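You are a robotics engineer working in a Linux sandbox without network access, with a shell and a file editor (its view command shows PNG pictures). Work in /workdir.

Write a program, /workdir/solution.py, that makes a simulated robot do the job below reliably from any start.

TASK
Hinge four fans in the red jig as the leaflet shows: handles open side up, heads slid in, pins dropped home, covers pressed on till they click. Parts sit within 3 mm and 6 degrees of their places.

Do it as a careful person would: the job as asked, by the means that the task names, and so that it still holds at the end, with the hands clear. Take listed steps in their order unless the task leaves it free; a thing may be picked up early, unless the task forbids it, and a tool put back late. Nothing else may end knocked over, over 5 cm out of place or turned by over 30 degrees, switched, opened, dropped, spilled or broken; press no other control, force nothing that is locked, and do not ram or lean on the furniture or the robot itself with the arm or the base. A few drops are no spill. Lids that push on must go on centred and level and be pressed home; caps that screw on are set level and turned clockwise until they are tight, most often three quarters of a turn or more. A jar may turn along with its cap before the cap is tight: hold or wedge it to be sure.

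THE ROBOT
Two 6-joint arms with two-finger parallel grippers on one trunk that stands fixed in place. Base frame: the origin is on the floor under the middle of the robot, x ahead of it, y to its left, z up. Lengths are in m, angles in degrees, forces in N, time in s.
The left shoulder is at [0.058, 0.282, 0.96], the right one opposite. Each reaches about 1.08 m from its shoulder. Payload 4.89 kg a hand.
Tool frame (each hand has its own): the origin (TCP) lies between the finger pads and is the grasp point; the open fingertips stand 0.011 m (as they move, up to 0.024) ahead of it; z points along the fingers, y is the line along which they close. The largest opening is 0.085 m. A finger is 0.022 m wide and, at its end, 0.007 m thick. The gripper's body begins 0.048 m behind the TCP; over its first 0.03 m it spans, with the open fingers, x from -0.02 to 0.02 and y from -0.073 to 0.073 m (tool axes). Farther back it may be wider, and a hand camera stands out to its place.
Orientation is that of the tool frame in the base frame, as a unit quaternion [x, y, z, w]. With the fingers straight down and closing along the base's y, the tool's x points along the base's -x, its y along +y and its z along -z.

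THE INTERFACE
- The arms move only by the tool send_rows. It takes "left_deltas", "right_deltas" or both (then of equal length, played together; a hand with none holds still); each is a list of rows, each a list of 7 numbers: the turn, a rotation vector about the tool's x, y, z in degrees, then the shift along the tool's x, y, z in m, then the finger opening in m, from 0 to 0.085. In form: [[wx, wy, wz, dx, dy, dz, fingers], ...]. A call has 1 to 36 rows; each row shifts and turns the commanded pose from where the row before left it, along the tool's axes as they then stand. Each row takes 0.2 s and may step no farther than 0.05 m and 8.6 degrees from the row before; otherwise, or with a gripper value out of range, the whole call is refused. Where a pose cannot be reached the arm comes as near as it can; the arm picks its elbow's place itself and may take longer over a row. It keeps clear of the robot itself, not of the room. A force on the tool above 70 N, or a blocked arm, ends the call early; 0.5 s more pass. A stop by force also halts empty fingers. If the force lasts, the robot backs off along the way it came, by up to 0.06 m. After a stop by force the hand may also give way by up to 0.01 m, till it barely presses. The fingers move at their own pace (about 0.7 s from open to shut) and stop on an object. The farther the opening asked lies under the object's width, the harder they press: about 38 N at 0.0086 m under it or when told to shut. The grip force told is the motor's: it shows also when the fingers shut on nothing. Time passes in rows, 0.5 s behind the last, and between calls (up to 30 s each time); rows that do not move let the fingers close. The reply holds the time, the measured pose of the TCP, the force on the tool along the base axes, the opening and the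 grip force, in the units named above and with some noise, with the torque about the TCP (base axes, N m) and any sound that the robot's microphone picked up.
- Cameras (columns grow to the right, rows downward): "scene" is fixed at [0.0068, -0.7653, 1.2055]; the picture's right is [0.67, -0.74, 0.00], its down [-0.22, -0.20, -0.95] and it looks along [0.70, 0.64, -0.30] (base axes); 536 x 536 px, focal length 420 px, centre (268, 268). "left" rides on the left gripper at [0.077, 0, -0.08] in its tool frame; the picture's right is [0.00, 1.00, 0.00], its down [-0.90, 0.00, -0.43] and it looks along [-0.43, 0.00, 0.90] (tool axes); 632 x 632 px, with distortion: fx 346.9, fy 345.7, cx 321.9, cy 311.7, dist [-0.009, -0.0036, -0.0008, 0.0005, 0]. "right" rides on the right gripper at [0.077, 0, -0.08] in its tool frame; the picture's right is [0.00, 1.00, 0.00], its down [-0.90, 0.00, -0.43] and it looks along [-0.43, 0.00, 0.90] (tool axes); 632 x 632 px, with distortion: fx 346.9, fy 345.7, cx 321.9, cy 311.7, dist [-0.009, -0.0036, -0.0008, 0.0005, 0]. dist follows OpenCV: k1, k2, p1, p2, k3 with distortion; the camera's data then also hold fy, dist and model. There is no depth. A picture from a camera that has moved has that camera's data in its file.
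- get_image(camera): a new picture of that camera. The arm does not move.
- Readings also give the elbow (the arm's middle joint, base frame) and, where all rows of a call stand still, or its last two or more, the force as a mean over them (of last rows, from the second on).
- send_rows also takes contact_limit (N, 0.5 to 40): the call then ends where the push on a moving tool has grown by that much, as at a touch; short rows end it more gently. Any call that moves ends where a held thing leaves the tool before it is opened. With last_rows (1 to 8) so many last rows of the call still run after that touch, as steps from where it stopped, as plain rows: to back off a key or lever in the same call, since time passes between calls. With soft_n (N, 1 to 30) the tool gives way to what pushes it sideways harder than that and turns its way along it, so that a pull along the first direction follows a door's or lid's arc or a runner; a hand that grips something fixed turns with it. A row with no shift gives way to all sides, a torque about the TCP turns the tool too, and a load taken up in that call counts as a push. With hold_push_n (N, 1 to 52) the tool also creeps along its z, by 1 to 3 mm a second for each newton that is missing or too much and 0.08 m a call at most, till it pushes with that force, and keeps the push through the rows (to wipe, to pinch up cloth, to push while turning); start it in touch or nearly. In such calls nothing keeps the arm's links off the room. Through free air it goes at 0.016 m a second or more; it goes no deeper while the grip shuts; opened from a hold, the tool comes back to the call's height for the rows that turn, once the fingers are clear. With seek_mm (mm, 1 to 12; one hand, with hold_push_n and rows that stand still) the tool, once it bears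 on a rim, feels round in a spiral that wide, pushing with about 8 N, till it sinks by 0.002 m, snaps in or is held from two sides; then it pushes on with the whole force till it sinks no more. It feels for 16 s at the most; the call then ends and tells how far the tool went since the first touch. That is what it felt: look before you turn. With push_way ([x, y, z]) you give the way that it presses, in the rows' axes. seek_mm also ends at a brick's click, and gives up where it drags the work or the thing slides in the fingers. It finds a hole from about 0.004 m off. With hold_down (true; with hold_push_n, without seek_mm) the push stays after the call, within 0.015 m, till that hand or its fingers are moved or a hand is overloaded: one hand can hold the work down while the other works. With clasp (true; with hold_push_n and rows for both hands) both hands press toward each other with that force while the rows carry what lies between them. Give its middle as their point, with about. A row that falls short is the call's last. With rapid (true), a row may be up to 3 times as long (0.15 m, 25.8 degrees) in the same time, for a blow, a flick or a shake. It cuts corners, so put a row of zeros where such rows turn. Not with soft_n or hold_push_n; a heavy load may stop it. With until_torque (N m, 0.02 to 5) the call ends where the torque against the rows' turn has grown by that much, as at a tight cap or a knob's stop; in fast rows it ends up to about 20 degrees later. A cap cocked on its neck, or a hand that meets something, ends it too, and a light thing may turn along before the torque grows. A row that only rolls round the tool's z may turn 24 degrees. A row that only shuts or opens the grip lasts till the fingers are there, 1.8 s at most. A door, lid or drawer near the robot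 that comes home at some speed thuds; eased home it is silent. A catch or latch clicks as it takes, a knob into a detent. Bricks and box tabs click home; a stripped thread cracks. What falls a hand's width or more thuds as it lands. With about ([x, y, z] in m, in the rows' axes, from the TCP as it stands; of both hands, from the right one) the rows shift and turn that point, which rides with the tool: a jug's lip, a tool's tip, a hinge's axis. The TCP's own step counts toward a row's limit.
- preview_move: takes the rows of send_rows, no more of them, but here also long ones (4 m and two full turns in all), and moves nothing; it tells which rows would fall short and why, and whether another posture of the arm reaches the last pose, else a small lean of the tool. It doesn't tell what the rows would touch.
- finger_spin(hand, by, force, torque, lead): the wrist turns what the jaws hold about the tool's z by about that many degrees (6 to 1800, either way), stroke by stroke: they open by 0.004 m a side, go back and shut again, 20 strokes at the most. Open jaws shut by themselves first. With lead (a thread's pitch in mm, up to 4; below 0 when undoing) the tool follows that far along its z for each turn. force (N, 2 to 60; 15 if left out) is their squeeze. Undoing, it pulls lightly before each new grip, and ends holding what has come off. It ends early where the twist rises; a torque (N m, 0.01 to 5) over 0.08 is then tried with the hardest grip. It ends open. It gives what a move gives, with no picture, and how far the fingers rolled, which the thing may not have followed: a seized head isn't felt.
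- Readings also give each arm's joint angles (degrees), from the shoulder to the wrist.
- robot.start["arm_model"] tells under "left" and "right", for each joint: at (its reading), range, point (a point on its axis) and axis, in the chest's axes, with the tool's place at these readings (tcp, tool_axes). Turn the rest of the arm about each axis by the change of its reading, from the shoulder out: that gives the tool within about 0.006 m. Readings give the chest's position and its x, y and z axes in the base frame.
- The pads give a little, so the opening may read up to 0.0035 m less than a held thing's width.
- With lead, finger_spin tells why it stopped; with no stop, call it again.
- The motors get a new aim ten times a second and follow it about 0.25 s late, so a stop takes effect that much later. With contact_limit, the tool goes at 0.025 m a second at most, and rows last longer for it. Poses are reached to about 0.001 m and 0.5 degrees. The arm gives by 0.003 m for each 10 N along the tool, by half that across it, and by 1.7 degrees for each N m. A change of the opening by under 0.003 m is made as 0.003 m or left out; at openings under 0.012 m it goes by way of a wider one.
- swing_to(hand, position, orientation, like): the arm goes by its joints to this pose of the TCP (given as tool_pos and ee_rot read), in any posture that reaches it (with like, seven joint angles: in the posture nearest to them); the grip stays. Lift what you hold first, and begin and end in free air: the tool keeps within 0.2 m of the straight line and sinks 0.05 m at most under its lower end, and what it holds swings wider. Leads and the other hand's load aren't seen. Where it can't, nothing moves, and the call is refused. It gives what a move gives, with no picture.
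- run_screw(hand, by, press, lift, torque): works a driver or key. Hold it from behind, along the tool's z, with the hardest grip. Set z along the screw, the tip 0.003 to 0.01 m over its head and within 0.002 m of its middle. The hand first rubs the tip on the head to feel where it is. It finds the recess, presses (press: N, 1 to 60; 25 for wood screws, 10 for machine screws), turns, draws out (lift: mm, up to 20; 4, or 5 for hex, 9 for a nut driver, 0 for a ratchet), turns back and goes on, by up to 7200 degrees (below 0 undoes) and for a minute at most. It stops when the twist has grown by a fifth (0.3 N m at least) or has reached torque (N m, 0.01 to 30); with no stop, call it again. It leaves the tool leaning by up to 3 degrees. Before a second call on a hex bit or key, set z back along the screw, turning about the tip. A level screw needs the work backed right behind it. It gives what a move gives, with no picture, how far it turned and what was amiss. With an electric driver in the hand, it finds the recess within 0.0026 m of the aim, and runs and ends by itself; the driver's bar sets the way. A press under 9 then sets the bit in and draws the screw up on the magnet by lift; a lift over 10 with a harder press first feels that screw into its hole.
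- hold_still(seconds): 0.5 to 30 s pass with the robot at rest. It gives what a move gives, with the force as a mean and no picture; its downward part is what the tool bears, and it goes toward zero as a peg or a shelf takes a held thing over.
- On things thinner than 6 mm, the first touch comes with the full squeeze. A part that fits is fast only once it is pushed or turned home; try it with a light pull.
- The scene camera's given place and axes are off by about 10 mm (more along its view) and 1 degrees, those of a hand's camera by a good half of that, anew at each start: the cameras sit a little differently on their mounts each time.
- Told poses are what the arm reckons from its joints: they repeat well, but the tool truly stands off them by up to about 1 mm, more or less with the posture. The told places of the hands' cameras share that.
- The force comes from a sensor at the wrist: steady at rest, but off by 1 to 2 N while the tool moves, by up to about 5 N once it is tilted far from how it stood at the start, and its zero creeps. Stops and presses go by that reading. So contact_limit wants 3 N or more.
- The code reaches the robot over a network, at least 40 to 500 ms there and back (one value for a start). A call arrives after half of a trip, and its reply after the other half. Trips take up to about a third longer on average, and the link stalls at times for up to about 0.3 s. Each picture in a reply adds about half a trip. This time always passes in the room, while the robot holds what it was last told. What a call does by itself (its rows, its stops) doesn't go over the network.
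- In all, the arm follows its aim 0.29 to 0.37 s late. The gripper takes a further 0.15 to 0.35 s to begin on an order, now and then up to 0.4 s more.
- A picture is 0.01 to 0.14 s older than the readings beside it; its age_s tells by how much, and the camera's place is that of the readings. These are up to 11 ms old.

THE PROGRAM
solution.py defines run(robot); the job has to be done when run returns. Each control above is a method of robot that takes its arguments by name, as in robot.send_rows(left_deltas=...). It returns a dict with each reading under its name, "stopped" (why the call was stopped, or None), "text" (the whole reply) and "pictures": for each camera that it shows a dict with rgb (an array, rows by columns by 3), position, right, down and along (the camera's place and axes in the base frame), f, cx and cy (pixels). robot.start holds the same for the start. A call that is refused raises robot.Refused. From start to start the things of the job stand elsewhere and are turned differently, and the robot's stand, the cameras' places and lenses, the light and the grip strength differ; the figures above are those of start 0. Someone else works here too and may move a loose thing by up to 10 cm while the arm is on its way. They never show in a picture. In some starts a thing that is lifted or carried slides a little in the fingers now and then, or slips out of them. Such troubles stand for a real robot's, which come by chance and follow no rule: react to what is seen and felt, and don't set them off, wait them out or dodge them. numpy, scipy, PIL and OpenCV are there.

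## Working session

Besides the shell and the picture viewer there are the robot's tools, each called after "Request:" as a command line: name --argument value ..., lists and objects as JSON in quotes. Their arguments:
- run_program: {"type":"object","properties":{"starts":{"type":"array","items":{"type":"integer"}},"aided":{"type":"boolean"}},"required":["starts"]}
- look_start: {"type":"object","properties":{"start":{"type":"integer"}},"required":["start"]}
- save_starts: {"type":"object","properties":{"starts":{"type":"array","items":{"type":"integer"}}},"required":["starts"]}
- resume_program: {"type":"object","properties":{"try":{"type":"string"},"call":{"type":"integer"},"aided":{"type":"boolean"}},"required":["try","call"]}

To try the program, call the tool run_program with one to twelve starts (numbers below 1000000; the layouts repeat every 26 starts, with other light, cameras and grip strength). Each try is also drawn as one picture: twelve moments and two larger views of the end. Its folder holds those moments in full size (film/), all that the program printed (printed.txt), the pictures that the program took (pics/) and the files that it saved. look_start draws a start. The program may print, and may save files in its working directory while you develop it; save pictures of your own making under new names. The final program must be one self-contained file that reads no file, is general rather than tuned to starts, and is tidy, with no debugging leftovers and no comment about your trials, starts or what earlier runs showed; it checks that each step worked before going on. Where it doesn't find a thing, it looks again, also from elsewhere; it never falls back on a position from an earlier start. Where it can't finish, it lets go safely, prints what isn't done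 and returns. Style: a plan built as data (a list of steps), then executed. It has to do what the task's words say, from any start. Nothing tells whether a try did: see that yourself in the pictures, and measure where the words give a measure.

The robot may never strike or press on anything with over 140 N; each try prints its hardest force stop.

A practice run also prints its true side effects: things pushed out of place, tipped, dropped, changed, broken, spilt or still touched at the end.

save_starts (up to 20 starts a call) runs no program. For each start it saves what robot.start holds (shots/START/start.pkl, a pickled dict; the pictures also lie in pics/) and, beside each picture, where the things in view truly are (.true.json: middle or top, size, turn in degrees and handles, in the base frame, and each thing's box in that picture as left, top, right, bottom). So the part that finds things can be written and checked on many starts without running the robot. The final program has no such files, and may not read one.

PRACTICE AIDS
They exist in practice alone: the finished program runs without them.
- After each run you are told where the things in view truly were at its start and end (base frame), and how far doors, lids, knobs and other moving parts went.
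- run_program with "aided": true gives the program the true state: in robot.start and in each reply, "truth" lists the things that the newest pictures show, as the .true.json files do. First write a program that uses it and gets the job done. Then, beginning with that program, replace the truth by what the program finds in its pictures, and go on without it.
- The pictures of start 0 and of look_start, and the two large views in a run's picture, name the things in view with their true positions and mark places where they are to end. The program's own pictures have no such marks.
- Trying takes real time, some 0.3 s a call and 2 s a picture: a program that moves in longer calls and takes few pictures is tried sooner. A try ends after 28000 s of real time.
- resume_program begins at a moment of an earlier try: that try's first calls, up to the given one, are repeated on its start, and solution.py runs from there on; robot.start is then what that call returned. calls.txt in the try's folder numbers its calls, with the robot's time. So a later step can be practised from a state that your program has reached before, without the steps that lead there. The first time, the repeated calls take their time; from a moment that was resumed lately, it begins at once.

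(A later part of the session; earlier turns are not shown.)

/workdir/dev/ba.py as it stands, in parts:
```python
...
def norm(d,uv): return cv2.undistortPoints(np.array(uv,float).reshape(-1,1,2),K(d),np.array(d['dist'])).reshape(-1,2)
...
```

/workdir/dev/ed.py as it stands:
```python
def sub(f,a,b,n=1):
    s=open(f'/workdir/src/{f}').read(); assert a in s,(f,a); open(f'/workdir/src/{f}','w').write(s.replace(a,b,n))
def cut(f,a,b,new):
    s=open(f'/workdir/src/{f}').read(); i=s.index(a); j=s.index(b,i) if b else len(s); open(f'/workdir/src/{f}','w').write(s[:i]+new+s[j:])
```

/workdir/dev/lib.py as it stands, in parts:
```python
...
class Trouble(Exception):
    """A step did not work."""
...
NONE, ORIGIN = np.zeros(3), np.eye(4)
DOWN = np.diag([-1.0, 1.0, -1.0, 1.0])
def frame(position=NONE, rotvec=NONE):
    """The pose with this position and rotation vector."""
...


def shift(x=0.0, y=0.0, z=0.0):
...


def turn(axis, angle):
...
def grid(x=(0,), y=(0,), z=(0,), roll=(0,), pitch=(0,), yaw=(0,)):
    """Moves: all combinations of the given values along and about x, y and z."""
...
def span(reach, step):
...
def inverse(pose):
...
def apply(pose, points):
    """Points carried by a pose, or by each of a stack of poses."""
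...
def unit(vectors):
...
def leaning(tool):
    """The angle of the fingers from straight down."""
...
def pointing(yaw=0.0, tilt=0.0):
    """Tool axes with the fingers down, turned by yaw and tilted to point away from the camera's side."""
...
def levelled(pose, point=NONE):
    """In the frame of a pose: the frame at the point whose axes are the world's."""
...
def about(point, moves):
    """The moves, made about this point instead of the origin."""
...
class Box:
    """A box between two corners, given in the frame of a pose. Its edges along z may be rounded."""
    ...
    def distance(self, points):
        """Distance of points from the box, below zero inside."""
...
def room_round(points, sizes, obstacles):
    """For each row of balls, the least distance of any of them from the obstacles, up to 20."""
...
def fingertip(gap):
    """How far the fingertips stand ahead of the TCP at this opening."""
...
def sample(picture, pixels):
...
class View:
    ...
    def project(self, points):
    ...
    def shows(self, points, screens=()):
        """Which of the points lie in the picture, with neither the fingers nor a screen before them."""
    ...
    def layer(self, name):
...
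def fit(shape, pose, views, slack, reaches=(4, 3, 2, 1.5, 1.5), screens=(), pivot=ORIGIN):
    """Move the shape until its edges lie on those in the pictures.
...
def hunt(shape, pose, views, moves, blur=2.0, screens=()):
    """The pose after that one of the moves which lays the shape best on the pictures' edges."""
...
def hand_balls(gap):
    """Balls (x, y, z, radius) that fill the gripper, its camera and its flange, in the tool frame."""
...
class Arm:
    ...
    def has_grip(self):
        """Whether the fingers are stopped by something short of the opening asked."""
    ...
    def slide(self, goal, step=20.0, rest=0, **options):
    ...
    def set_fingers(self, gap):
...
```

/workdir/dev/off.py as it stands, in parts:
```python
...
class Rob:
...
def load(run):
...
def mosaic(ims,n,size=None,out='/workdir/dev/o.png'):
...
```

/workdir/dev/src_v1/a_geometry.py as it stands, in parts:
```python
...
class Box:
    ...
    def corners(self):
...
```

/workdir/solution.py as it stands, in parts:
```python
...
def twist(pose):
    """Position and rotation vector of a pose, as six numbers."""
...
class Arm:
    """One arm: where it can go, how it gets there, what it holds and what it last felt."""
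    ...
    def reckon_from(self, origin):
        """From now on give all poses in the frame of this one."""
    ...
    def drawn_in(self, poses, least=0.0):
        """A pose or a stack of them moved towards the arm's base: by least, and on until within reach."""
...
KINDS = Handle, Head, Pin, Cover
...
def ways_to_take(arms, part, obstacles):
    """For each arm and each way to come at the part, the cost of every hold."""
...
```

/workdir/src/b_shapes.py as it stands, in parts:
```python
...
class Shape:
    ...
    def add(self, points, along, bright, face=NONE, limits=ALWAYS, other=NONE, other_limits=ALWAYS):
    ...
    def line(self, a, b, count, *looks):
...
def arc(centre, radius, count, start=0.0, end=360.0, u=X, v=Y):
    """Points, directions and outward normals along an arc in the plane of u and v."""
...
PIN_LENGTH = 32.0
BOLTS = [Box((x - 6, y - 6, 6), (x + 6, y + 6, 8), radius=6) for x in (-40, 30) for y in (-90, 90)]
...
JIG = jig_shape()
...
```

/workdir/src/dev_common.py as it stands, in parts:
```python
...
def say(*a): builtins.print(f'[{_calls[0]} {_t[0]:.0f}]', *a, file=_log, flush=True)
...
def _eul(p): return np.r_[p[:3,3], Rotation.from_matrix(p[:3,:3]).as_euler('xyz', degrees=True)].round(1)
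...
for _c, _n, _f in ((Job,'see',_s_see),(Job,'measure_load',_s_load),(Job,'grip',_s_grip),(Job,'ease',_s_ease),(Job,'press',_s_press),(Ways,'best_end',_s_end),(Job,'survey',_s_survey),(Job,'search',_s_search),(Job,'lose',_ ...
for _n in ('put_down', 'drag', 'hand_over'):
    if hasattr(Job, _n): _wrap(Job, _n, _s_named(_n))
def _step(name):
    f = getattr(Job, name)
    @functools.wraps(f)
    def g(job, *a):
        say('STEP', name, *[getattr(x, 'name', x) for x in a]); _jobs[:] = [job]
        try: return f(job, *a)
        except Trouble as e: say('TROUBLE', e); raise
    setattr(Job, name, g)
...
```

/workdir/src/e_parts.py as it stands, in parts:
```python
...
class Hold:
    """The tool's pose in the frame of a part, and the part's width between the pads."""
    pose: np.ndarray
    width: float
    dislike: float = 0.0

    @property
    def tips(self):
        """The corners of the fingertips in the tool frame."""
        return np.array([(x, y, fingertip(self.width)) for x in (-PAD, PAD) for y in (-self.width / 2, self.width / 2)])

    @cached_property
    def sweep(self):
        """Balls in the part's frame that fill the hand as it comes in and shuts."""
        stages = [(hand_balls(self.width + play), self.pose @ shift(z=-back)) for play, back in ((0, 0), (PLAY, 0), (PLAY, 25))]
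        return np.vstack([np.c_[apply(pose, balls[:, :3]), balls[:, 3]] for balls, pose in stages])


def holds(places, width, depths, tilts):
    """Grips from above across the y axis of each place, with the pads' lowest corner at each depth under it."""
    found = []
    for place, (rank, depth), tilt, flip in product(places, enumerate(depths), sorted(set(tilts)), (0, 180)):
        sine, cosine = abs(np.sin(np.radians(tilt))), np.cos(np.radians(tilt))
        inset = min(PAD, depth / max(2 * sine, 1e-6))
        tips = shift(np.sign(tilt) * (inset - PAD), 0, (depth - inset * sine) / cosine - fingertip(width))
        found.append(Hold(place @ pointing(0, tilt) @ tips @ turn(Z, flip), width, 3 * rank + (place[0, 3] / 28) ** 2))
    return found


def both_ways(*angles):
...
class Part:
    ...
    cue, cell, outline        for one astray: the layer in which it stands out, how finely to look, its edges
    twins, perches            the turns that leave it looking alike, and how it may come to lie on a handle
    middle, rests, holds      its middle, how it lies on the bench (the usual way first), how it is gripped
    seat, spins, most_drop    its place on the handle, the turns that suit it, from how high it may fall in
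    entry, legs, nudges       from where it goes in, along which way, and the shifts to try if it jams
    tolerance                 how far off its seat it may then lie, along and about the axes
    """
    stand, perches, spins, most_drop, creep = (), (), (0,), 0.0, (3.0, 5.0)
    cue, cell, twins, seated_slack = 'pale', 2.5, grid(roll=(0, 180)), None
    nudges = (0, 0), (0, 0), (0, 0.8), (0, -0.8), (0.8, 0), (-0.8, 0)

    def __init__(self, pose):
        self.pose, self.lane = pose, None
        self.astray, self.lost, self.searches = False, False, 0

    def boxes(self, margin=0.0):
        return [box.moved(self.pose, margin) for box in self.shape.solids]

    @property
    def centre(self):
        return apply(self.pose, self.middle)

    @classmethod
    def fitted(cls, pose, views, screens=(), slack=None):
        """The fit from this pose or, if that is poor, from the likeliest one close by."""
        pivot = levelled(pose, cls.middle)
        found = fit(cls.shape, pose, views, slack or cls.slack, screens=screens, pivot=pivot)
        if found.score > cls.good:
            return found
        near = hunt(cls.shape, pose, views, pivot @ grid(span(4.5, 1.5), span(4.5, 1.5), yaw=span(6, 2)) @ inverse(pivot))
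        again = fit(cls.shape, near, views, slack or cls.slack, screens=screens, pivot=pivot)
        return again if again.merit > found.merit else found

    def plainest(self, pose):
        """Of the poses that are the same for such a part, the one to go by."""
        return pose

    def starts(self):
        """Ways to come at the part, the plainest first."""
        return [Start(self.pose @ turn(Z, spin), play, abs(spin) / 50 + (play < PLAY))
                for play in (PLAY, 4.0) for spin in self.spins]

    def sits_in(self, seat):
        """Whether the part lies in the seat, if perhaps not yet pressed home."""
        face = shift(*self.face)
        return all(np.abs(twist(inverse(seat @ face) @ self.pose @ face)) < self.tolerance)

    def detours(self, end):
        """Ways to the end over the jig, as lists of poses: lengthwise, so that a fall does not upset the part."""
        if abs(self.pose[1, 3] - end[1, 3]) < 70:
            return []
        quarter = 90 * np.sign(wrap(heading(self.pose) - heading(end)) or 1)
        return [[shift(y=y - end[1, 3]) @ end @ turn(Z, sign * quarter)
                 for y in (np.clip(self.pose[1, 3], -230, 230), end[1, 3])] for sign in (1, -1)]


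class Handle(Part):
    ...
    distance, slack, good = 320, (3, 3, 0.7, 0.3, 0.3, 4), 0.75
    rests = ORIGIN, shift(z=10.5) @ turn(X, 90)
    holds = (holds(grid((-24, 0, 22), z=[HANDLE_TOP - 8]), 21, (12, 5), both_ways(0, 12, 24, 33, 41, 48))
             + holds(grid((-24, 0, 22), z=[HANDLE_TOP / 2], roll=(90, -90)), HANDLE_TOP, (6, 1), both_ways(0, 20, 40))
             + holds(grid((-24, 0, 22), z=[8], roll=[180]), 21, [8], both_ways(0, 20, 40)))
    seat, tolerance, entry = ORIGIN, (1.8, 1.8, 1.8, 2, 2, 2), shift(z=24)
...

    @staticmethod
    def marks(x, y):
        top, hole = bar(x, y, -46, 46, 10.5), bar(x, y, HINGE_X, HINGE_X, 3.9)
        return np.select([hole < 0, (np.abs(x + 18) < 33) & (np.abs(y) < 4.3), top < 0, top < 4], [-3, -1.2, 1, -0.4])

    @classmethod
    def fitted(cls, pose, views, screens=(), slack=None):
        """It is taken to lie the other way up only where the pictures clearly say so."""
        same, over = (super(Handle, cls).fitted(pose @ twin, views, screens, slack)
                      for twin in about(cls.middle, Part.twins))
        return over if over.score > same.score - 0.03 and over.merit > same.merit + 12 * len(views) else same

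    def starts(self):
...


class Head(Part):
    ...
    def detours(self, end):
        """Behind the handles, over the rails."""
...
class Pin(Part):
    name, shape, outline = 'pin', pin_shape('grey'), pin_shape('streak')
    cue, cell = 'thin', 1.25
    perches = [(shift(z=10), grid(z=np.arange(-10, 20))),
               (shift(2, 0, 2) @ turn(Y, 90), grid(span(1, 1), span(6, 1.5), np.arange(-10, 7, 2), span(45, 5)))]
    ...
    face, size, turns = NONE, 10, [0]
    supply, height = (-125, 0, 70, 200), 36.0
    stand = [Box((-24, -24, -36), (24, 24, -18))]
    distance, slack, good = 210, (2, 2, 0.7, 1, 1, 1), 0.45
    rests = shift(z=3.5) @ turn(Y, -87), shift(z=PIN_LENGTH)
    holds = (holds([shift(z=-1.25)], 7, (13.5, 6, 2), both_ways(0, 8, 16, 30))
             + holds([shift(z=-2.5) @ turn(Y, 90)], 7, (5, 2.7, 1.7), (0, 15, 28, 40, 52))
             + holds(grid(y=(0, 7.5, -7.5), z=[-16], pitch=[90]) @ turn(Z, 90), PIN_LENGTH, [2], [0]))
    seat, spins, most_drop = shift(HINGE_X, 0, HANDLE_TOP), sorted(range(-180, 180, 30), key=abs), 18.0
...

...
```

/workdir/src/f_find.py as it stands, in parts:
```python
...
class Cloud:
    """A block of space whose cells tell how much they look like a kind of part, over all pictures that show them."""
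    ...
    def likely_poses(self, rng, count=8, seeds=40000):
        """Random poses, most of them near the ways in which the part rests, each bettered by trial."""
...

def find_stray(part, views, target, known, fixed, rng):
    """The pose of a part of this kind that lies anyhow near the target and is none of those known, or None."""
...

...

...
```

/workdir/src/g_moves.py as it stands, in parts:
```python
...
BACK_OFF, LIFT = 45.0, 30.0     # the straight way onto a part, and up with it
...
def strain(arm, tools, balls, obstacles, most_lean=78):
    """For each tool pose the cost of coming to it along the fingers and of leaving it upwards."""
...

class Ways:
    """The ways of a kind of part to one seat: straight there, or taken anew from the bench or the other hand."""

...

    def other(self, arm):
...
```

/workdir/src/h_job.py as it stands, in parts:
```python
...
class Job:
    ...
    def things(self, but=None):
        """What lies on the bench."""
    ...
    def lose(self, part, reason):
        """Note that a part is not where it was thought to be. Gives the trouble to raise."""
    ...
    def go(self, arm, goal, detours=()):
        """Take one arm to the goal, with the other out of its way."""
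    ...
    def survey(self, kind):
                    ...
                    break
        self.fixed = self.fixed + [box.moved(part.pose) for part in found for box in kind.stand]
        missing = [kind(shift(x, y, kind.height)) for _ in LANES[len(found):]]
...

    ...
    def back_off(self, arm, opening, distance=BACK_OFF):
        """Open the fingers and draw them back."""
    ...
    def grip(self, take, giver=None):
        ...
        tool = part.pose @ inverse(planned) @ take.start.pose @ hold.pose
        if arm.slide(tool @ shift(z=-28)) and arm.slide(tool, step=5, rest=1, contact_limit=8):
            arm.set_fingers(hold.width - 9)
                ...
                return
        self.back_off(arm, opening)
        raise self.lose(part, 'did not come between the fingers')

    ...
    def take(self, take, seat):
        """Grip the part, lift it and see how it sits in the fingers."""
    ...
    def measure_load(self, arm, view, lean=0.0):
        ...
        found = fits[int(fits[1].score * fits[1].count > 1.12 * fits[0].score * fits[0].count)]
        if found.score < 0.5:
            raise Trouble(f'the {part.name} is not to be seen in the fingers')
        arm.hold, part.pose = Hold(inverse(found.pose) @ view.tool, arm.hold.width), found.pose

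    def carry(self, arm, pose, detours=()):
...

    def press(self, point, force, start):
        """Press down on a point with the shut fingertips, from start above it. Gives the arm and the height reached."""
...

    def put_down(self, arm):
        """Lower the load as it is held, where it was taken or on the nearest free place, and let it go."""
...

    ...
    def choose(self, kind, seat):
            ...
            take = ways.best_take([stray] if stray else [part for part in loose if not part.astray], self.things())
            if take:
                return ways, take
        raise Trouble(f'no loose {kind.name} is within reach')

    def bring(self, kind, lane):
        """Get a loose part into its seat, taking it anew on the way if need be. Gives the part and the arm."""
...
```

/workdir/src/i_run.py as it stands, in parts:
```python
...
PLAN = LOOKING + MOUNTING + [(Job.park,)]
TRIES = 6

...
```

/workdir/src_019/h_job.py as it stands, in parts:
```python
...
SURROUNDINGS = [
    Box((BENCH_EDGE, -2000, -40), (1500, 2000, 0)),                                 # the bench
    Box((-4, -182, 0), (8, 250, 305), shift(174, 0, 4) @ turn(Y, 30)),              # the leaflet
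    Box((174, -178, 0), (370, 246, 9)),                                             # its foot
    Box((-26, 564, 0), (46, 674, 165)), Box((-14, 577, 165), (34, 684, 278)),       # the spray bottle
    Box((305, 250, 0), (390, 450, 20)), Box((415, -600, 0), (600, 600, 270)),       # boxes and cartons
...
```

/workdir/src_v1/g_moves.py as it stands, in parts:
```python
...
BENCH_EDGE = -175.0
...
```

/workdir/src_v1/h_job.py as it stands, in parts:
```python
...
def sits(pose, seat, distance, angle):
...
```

```bash
cd /workdir/dev; python3 - <<'E'
import json,glob
for s in (0,4):
    th={}
    for f in glob.glob(f'/workdir/shots/{s}/pics/*.true.json'):
        for t in json.load(open(f))['things']: th[(t['name'],tuple(t['centre']))]=t
    seen=set()
    for (n,c),t in sorted(th.items()):
        if (s==0 and n not in seen) or 'pin' in n: print(s,n,c,t.get('size'),t.get('yaw'))
        seen.add(n)
E
grep -h survey ../runs/02[01]*/out.txt | grep -v STEP | grep "pin\|cover" | cut -c1-130 | head -16
```

```text
0 grey handle cover (0.735, 0.229, 0.774) [0.113, 0.021, 0.006] 1.0
0 hinge pin (0.685, -0.184, 0.78) [0.007, 0.007, 0.032] -80.0
0 hinge pin (0.691, -0.224, 0.78) [0.007, 0.007, 0.032] -80.0
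0 hinge pin (0.698, -0.263, 0.78) [0.007, 0.007, 0.032] -80.0
0 hinge pin (0.705, -0.303, 0.78) [0.007, 0.007, 0.032] -80.0
0 loose fan head (0.778, -0.502, 0.792) [0.078, 0.055, 0.056] -2.0
0 open fan handle (0.908, 0.061, 0.779) [0.113, 0.021, 0.039] 168.0
4 hinge pin (0.678, -0.276, 0.78) [0.007, 0.007, 0.032] -98.0
4 hinge pin (0.683, -0.236, 0.78) [0.007, 0.007, 0.032] -98.0
4 hinge pin (0.688, -0.196, 0.78) [0.007, 0.007, 0.032] -98.0
4 hinge pin (0.693, -0.157, 0.78) [0.007, 0.007, 0.032] -98.0
[22 49] survey pin [(-119, -8, 36, 0), (-134, -86, 36, 0), (-126, -47, 36, 0), (-141, -126, 36, 0)]
[48 115] survey cover [(-76, 290, 17, 1), (-77, 341, 17, 1), (-78, 392, 17, 0), (-76, 239, 17, 1)]
[22 47] survey pin [(-124, 52, 36, 0), (-126, -67, 36, 0), (-125, 12, 36, 0), (-126, -27, 36, 0)]
[47 108] survey cover [(-56, 292, 17, 2), (-56, 342, 16, 2), (-57, 393, 16, 0), (-55, 240, 17, 1)]
[22 44] survey pin [(-102, -11, 36, 0), (-104, -51, 36, 0), (-105, -91, 36, 0), (-107, -131, 36, 0)]
[48 102] survey cover [(-77, 284, 17, -9), (-69, 334, 17, -9), (-60, 385, 17, -11), (-86, 234, 17, -10)]
[22 47] survey pin [(-99, 33, 36, 0), (-100, -7, 36, 0), (-102, -87, 36, 0), (-101, -47, 36, 0)]
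[48 108] survey cover [(-72, 377, 18, 5), (-76, 428, 17, 4), (-67, 327, 17, 5), (-63, 276, 17, 5)]
[22 47] survey pin [(-118, -54, 36, 0), (-104, -132, 36, 0), (-124, -14, 36, 0), (-111, -93, 36, 0)]
[47 108] survey cover [(-74, 399, 17, 0), (-73, 348, 17, 2), (-72, 297, 17, 2), (-70, 246, 17, 2)]
[22 45] survey pin [(-127, -93, 36, 0), (-134, -13, 36, 0), (-124, -133, 36, 0), (-130, -53, 36, 0)]
[48 104] survey cover [(-81, 372, 17, 6), (-68, 271, 17, 7), (-74, 322, 17, 7), (-62, 220, 17, 7)]
[22 47] survey pin [(-127, -116, 36, 0), (-132, -155, 36, 0), (-122, -76, 36, 0), (-116, -37, 36, 0)]
[46 108] survey cover [(-79, 296, 17, 11), (-89, 346, 17, 11), (-70, 246, 17, 10), (-98, 396, 17, 10)]
[22 45] survey pin [(-142, 8, 36, 0), (-144, 48, 36, 0), (-138, -72, 36, 0), (-140, -32, 36, 0)]
[48 106] survey cover [(-62, 426, 17, 1), (-58, 324, 17, 3), (-56, 273, 17, 2), (-60, 375, 17, 3)]
```

```bash
cd /workdir/dev; grep -h "survey pin" ../runs/021_start0/out.txt; cat > t.py <<'E'
from off import *
V=load('021_start0')
pins=np.array([(-118, -54), (-104, -132), (-124, -14), (-111, -93)],float); c=pins.mean(0); d=unit(pins[2]-pins[1]); 
F=shift(*c)@turn(Z,np.degrees(np.arctan2(d[1],d[0])))
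ims=[]
for v,z in ((V[8],18),(V[9],18),(V[85],18),(V[85],0)):
    x,y=np.meshgrid(span(110,0.2),span(32,0.2)); P=apply(F,np.stack([x,y,0*x+z],-1).reshape(-1,3)).reshape(x.shape+(3,))
    im=np.clip(sample(v.rgb[:,:,::-1].astype(np.float32),v.project(P))*1.8,0,255).astype(np.uint8).copy()
    for a in range(-100,101,10): cv2.line(im,(int((a+110)*5),0),(int((a+110)*5),8 if a%50 else 20),(0,255,255))
    for a in range(-30,31,5): cv2.line(im,(545,int((a+32)*5)),(555 if a%10 else 570,int((a+32)*5)),(0,255,255))
    ims.append(im)
mosaic(ims,1)
E
python3 t.py
```

```text
[18 36] STEP survey pin
[22 47] survey pin [(-118, -54, 36, 0), (-104, -132, 36, 0), (-124, -14, 36, 0), (-111, -93, 36, 0)]
```

View /workdir/dev/o.png

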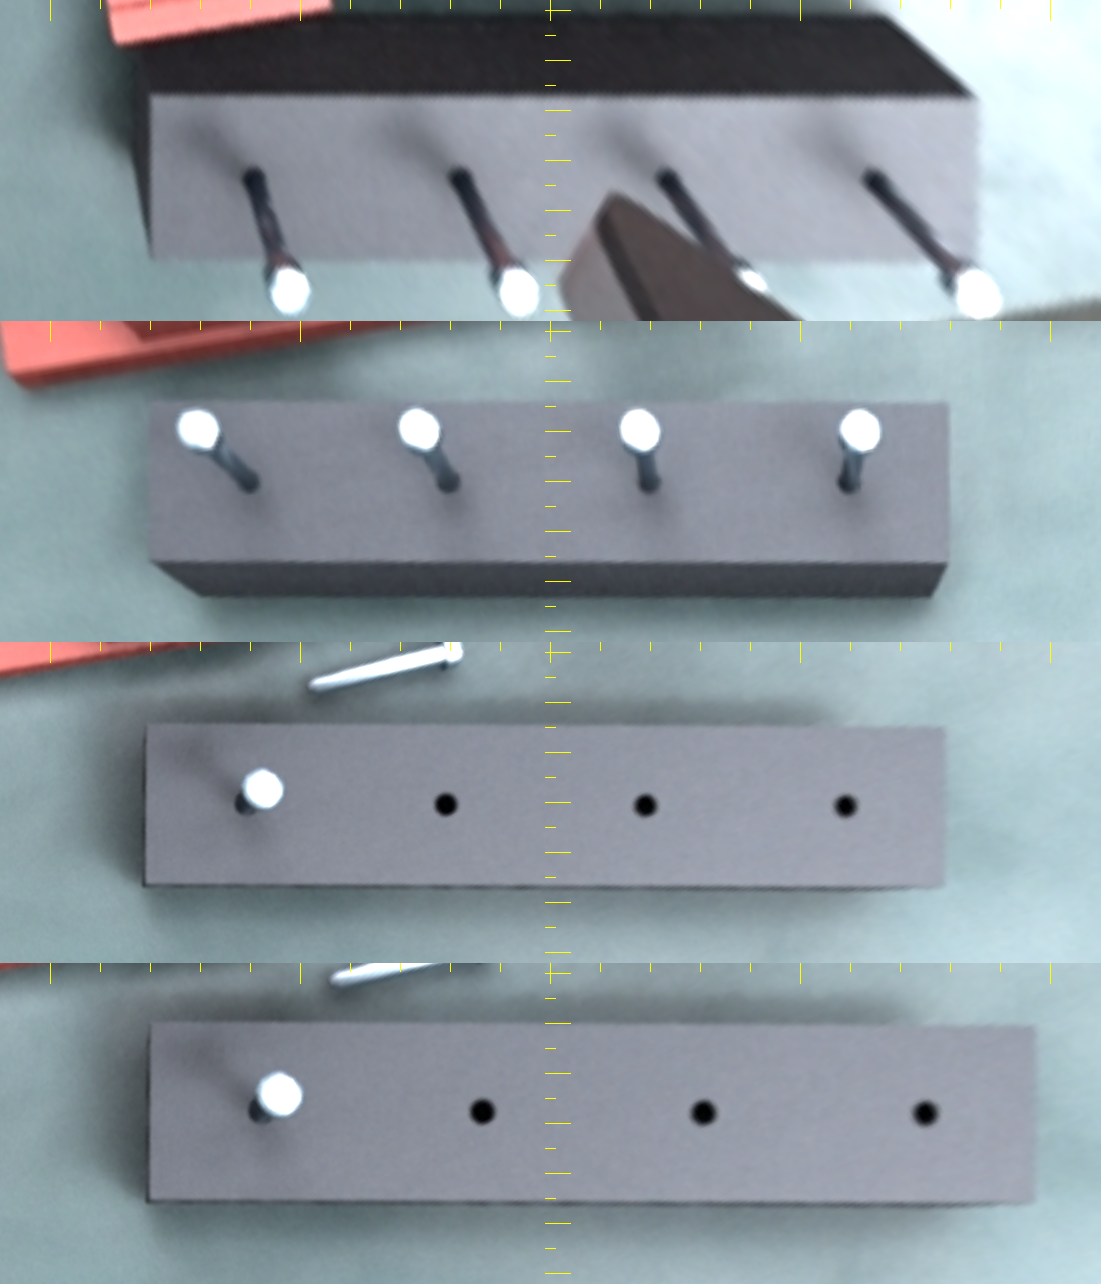

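```bash
cd /workdir; cp -r src src_021; cd dev; cat > t.py <<'E'
from ed import *
# --- holds: shallow grips feel for the floor
sub('e_parts.py','''    """The tool's pose in the frame of a part, and the part's width between the pads."""
    pose: np.ndarray
    width: float
    dislike: float = 0.0
''','''    """The tool's pose in the frame of a part, and the part's width between the pads."""
    pose: np.ndarray
    width: float
    dislike: float = 0.0
    shallow: bool = False
''')
sub('e_parts.py','''        found.append(Hold(place @ pointing(0, tilt) @ tips @ turn(Z, flip), width, 3 * rank + (place[0, 3] / 28) ** 2))
''','''        pose = place @ pointing(0, tilt) @ tips @ turn(Z, flip)
        found.append(Hold(pose, width, 3 * rank + (place[0, 3] / 28) ** 2, depth < 3))
''')
sub('e_parts.py','''             + holds([shift(z=-2.5) @ turn(Y, 90)], 7, (5, 2.7, 1.7), (0, 15, 28, 40, 52))
             + holds(grid(y=(0, 7.5, -7.5), z=[-16], pitch=[90]) @ turn(Z, 90), PIN_LENGTH, [2], [0]))''',
'''             + holds([shift(z=-2.5) @ turn(Y, 90)], 7, (5, 1.8), (0, 15, 28, 40, 52))
             + holds(grid(y=(0, 5, -5, 9, -9), z=[-16], pitch=[90]) @ turn(Z, 90), PIN_LENGTH, [0.5], [0]))''')
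# --- the pin block
sub('e_parts.py','''    stand = [Box((-24, -24, -36), (24, 24, -18))]
''','''    stand = [Box((-21, -16, -36), (21, 16, -18))]
''')
sub('e_parts.py','''    def plainest(self, pose):
        """Of the poses''','''    @classmethod
    def stands(cls, parts):
        """Boxes round what the parts are laid out on."""
        return [box.moved(part.pose) for part in parts for box in cls.stand]

    @staticmethod
    def is_genuine(pose, views):
        """Whether edges that fit this pose are truly those of such a part."""
        return True

    def plainest(self, pose):
        """Of the poses''')
cut('e_parts.py','''    def plainest(self, pose):
        """The pin is round''','''    def detours(self, end):
        """Along the front''','''    @classmethod
    def stands(cls, parts):
        """The block lies along the row of pins."""
        x, y, _ = max((a.centre - b.centre for a, b in product(parts, parts)), key=np.linalg.norm, default=Y)
        along = turn(Z, np.degrees(np.arctan2(y, x)))
        return [box.moved(shift(*part.pose[:3, 3]) @ along) for part in parts for box in cls.stand]

    def plainest(self, pose):
        """The pin is round, so its x axis is set upwards when it lies and ahead when it stands."""
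        x, y, _ = pose[0 if abs(pose[2, 2]) > 0.9 else 2, :3]
        return pose @ turn(Z, np.degrees(np.arctan2(y, x)))

    @staticmethod
    def shows_flush(view, seat):
        """Whether the hole at the seat is filled by a pin's head, with nothing lying round it."""
        points = apply(seat, np.array([arc(NONE, radius, 36)[0] for radius in (0.8, 1.6, 2.4, 6.5)]))
        grey, shown = sample(view.layer('grey'), view.project(points)), view.shows(points)
        if not shown[:-1].all():
            return False
        inside, round_it = grey[:-1], grey[-1, shown[-1]]
        white = np.median(round_it)
        return np.percentile(inside, 20) > 0.42 * white and round_it.min() > 0.7 * white

''')
sub('e_parts.py','''    def plainest(self, pose):
        return pose @ turn(Z, 180 * (''','''    @staticmethod
    def is_genuine(pose, views):
        """A bare handle has the same outline, but its slot shows dark along the middle."""
        points = apply(pose, [[(x, y, -1.5) for x in both_ways(*range(20, 47, 3))] for y in (0, 6.5, -6.5)])
        ratios = []
        for view in views:
            middle, *sides = sample(view.layer('grey'), view.project(points)) + 1
            ratios += list((middle / np.max(sides, 0))[view.shows(points).all(0)])
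        return len(ratios) > 0 and np.percentile(ratios, 25) > 0.78

    def plainest(self, pose):
        return pose @ turn(Z, 180 * (''')
sub('e_parts.py',"cue, cell, twins, seated_slack = 'pale', 2.5, grid(roll=(0, 180)), None","cue, cell, twins, seated_slack, shiny = 'pale', 2.5, grid(roll=(0, 180)), None, False")
sub('e_parts.py',"    cue, cell = 'thin', 1.25\n","    cue, cell, shiny = 'thin', 1.25, True\n")
sub('h_job.py',"self.fixed + [box.moved(part.pose) for part in found for box in kind.stand]","self.fixed + kind.stands(found)")
# --- finder
cut('f_find.py','def find_stray',None,'''def settled(kind, pose, solids):
    """The pose close by in which the part rests on what is under it."""
    middle = apply(pose, kind.middle)
    solids = [box for box in solids if box.distance(middle) < 50]

    def moved(x):
        return about(middle, frame(x[:3], x[3:])) @ pose

    def misfit(x):
        room = room_round(apply(moved(x), kind.hull)[:, None], 0.0, solids)
        return np.r_[8 * np.minimum(room, 0), (x + (0, 0, 12, 0, 0, 0)) * (1, 1, 0.25, 0.05, 0.05, 1)]

    return moved(least_squares(misfit, np.zeros(6), diff_step=0.01).x)


def find_stray(part, views, target, known, fixed, rng):
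    """The pose of a part of this kind that lies anyhow near the target and is none of those known, or None."""
    kind = type(part)
    boxes = [box for other in known for box in other.boxes()]
    screens = [box.moved(ORIGIN, 0.5) for box in boxes + JIG.screens if box.distance(target) < 200]
    others = [other.centre for other in known if isinstance(other, kind)]
    seats = [other.pose @ kind.seat for other in known if isinstance(other, Handle) and other.lane is not None]

    def is_new(pose):
        return all(np.linalg.norm(apply(pose, kind.middle) - centre) > 3 for centre in others)

    def ranked(poses):
        fits = [fit(kind.outline, pose, views, (8, 8, 8, 15, 15, 15), (6, 4, 3, 2, 1.5, 1.5), screens,
                    levelled(pose, kind.middle)) for pose in poses]
        fits = [found for found in fits if is_new(found.pose) and kind.is_genuine(found.pose, views)]
        return sorted(fits, key=lambda found: -found.merit)

    if kind is Pin:
        for seat in filter(is_new, seats):
            if sum(Pin.shows_flush(view, seat) for view in views) > 0.7 * len(views):
                return seat
    masks = [box.moved(ORIGIN, 1.5) for box in boxes + BOLTS + SURROUNDINGS[1:]]
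    guesses = Cloud(kind, views, target, masks, boxes + fixed).likely_poses(rng) + [part.pose]
    guesses += [hunt(kind.outline, seat @ perch, views, moves, 1.0) for seat in seats for perch, moves in kind.perches]
    fits = ranked([found.pose @ twin for found in ranked(guesses)[:4] for twin in about(kind.middle, kind.twins)])
    if not fits or fits[0].score < kind.good or fits[0].count < 70:
        return None
    # The glint on a shiny part makes it seem to lie higher than it does.
    pose = fits[0].pose
    return settled(kind, pose, boxes + fixed) if kind.shiny and abs(pose[2, 2]) < 0.7 else pose


''')
# --- drag
sub('g_moves.py','''class Ways:''','''def best_drag(arms, part, obstacles):
    """How to draw a part into freer room with the shut fingertips on top of it: arm, tool pose and way, or None."""
    points = apply(part.pose, part.hull)
    walls = [box for box in obstacles if box.corners[:, 2].max() > points[:, 2].min() + 1.5]
    ways = np.vstack([arc(NONE, length, 72)[0] for length in (15, 30, 50, 80)])
    room = np.array([room_round(points + share * ways[:, None], 0.0, walls) for share in np.linspace(0, 1, 12)])
    free = (room.min(0) > min(room[0, 0], 1) - 1) & (points[:, 0].min() + ways[:, 0] > BENCH_EDGE + 40)
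    costs = np.where(free, np.linalg.norm(ways, axis=1) / 20 - room[-1], np.inf)
    tops = points[points[:, 2] > points[:, 2].max() - 2]
    tops = tops[np.linspace(0, len(tops) - 1, 5).astype(int)]
    tips = grid((0, 8, -8), (0, 4.5, -4.5), [-fingertip(0)])
    turns = [turn(Z, yaw) @ lean @ DOWN for yaw in range(0, 360, 30) for lean in grid(roll=(0, 15, -15), pitch=(0, 20, -20))]
    tools = np.array([shift(*top + 1.5 * Z) @ turned @ tip for top in tops for turned in turns for tip in tips])
    balls, choices = hand_balls(0), []
    tools = tools[room_round(apply(tools, balls[:, :3]), balls[:, 3], part.boxes()) > 0]
    for arm in arms:
        starts = strain(arm, tools, balls, obstacles)
        for way in np.argsort(costs)[:60:4]:
            best = np.argsort(starts)[:150]
            along = [strain(arm, shift(*share * ways[way]) @ tools[best], balls, obstacles) for share in (0, 0.5, 1)]
            totals = np.max(along, 0) + costs[way]
            choices.append((totals.min(), arm, tools[best[totals.argmin()]], ways[way]))
    cost, *drag = min(choices, key=lambda choice: choice[0])
    return drag if cost < np.inf else None


class Ways:''')
cut('h_job.py','''        if arm.slide(tool @ shift(z=-28)) and''','''        self.back_off(arm, opening)
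''','''        arrived = arm.slide(tool @ shift(z=-28)) and arm.slide(tool, step=5, rest=1, contact_limit=8)
        if arrived and hold.shallow and giver is None:
            arm.slide(shift(z=-2.5) @ tool, step=1, rest=1, contact_limit=3)
        if sits(arm.aim, tool, 3.5, 3):
            arm.set_fingers(hold.width - 9)
            if arm.has_grip() and arm.width < opening - min(take.start.play - 1.5, 6):
                arm.load, arm.hold, arm.taken_at = part, Hold(hold.pose @ inverse(tool) @ arm.aim, hold.width), tool
                return
''')
sub('h_job.py','''        if found.score < 0.5:
            raise Trouble(f'the {part.name} is not to be seen in the fingers')
        arm.hold, part.pose = Hold(inverse(found.pose) @ view.tool, arm.hold.width), found.pose
''','''        if found.score > 0.5:
            arm.hold, part.pose = Hold(inverse(found.pose) @ view.tool, arm.hold.width), found.pose
        elif not part.shiny:
            raise Trouble(f'the {part.name} is not to be seen in the fingers')
''')
cut('h_job.py','    def press(self, point','    def put_down','''    def bear_down(self, arm, tool, force, start, way=NONE):
        """Come down from start above the tool pose with the fingers shut, press and move along the way.

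        Gives the height above the pose that was reached.
        """
        arm.gap, arm.heard = 0.0, ''
        self.go(arm, shift(z=start) @ tool)
        arm.slide(shift(z=-5) @ tool, step=3, contact_limit=4)
        arm.slide(shift(*way) @ arm.aim, step=4, rest=9, hold_push_n=force, push_way=list(map(float, -tool[2, :3])))
        height = arm.pose[2, 3] - tool[2, 3]
        arm.slide(shift(z=BACK_OFF) @ tool @ shift(*tool[:3, :3].T @ way), rest=2)
        return height

    def press(self, point, force, start):
        """Press down on a point. Gives the arm and the height reached."""
        turns = [(pointing(yaw, tilt), 8 * (tilt > 0)) for yaw in (0, 40, -40) for tilt in (0, 8, 16, 24)]
        tools = np.array([shift(*point) @ turned @ shift(-edge, 0, -fingertip(0) + 3 * turned[2, 0]) for turned, edge in turns])
        costs = np.array([strain(arm, shift(z=start) @ tools, hand_balls(0), self.things())
                          + 2 * sits(arm.pose, arm.home, 20, 20) for arm in self.arms])
        row, column = np.unravel_index(costs.argmin(), costs.shape)
        return self.arms[row], self.bear_down(self.arms[row], tools[column], force, start)

    def drag(self, part):
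        """Draw a part that cannot be gripped towards freer room, if there is a way. It then has to be found again."""
        part.drags += 1
        drag = best_drag(self.arms, part, self.things(part))
        if drag:
            arm, tool, way = drag
            self.bear_down(arm, tool, 5, 20, way)
            part.pose = shift(*way) @ part.pose
            raise self.lose(part, 'had to be drawn into the open')

''')
sub('h_job.py','''            if take:
                return ways, take
''','''            if take:
                return ways, take
            if stray and stray.drags < 4:
                self.drag(stray)
''')
sub('e_parts.py',"self.astray, self.lost, self.searches = False, False, 0","self.astray, self.lost, self.searches, self.drags = False, False, 0, 0")
sub('i_run.py','TRIES = 6','TRIES = 10')
E
python3 t.py; cd ..; ./build.sh common drop; cd dev; cat > t.py <<'E'
from off import *
point=np.zeros(3)
tips = holds([shift(*point) @ turn(Z, yaw) for yaw in (0, 40, -40)], 0.0, [0.01], (0, 8, 16, 24))
old = np.array([hold.pose @ shift(np.sign(leaning(hold.pose).round()) * 3) for hold in tips[::2]])
turns = [(pointing(yaw, tilt), 8 * (tilt > 0)) for yaw in (0, 40, -40) for tilt in (0, 8, 16, 24)]
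new = np.array([shift(*point) @ turned @ shift(-edge, 0, -fingertip(0) + 3 * turned[2, 0]) for turned, edge in turns])
for a,b in zip(old[:4],new): print(apply(a,[(11,0,fingertip(0)),(-11,0,fingertip(0))]).round(2).tolist(),apply(b,[(11,0,fingertip(0)),(-11,0,fingertip(0))]).round(2).tolist())
E
python3 t.py
```

```text
2056 solution.py
[[-11.0, 0.0, -0.01], [11.0, 0.0, -0.01]] [[-11.0, 0.0, 0.0], [11.0, 0.0, 0.0]]
[[-3.01, 0.0, -0.43], [18.78, 0.0, 2.63]] [[-3.03, 0.0, -0.0], [18.76, 0.0, 3.06]]
[[-2.9, 0.0, -0.84], [18.25, 0.0, 5.23]] [[-3.11, 0.0, -0.03], [18.04, 0.0, 6.03]]
[[-2.75, 0.0, -1.23], [17.35, 0.0, 7.72]] [[-3.24, 0.0, -0.11], [16.86, 0.0, 8.84]]
```

```bash
cd /workdir/dev; cat > t.py <<'E'
from ed import *
sub('h_job.py','''        turns = [(pointing(yaw, tilt), 8 * (tilt > 0)) for yaw in (0, 40, -40) for tilt in (0, 8, 16, 24)]
        tools = np.array([shift(*point) @ turned @ shift(-edge, 0, -fingertip(0) + 3 * turned[2, 0]) for turned, edge in turns])
''','''        tools = np.array([shift(*point) @ pointing(yaw, tilt) @ shift(-8 * (tilt > 0), 0, -fingertip(0))
                          for yaw in (0, 40, -40) for tilt in (0, 8, 16, 24)])
''')
sub('h_job.py',"arm.slide(shift(z=BACK_OFF) @ tool @ shift(*tool[:3, :3].T @ way), rest=2)","arm.slide(arm.drawn_in(shift(*way + BACK_OFF * Z) @ tool), rest=2)")
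sub('dev_common.py',"def _step(name):",'''_bd = best_drag
def best_drag(*a):
    t = time.process_time(); r = _bd(*a); say('  DRAG plan', r and (r[0].name, _eul(r[1] @ DOWN), r[2].round()), round(time.process_time() - t, 1)); return r
def _step(name):''')
sub('dev_common.py',"('put_down', 'drag', 'hand_over')","('put_down', 'hand_over')")
E
python3 t.py; cat > mk.sh <<'E'
#!/bin/bash
# mk.sh salt handle head pin cover: a development build with that many emulated drops
cd /workdir; ./build.sh common drop; echo "_SALT = $1; _DROPS = dict(handle=$2, head=$3, pin=$4, cover=$5)" >> solution.py
E
chmod +x mk.sh; ./mk.sh 1 0 0 3 2; cat > t.py <<'E'
from off import *
import time
d=pickle.load(open('../runs/021_start0/views.pkl','rb')); V=load('021_start0')
s=[s for s in d['searches'] if s['kind']=='pin'][0]
K={k.name:k for k in KINDS}
fixed=[Box(*b) for b in s['fixed']]; fixed=[b for b in fixed if not (b.high[2]==-18)]
known=[]
for n,p,l in s['parts']: q=K[n](p); q.lane=l; known.append(q)
fixed+=Pin.stands([Pin(shift(x,y,36)) for x,y in [(-118, -54), (-104, -132), (-124, -14), (-111, -93)]])
pin=Pin(s['pose']); t=time.time()
pose=find_stray(pin,V[s['first']:s['last']],s['target'],known,fixed,np.random.default_rng(0)); pin.pose=pin.plainest(pose); print(twist(pin.pose),apply(pin.pose,[(0,0,0),(0,0,-32)]),time.time()-t)
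arms=[Arm(Rob(0),n) for n in('right','left')]
for a in arms: a.reckon_from(inverse(V[80].origin) if 0 else a.origin@inverse(V[84].origin))
things=fixed+[b for q in known for b in q.boxes()]
t=time.time(); r=best_drag(arms,pin,things); print(r and (r[0].name,twist(r[1]@DOWN),r[2]),time.time()-t)
for arm,st,c in ways_to_take(arms,pin,things)[:4]: print(arm.name,st.play,c.min(),c.argmin())
E
python3 t.py
```

```text
2059 solution.py
[-77.56 -80.21   3.61 -68.88 -66.01 -72.47] [[ -77.56  -80.21    3.61]
 [ -78.92 -112.14    1.99]] 2.893925905227661
('right', array([-80.14, -78.23,  31.69,   0.  ,   0.  ,   0.  ]), array([-6.53, 49.57,  0.  ])) 1.1596522331237793
right 10.0 inf 0
left 10.0 inf 0
right 10.0 inf 0
left 10.0 inf 0
```

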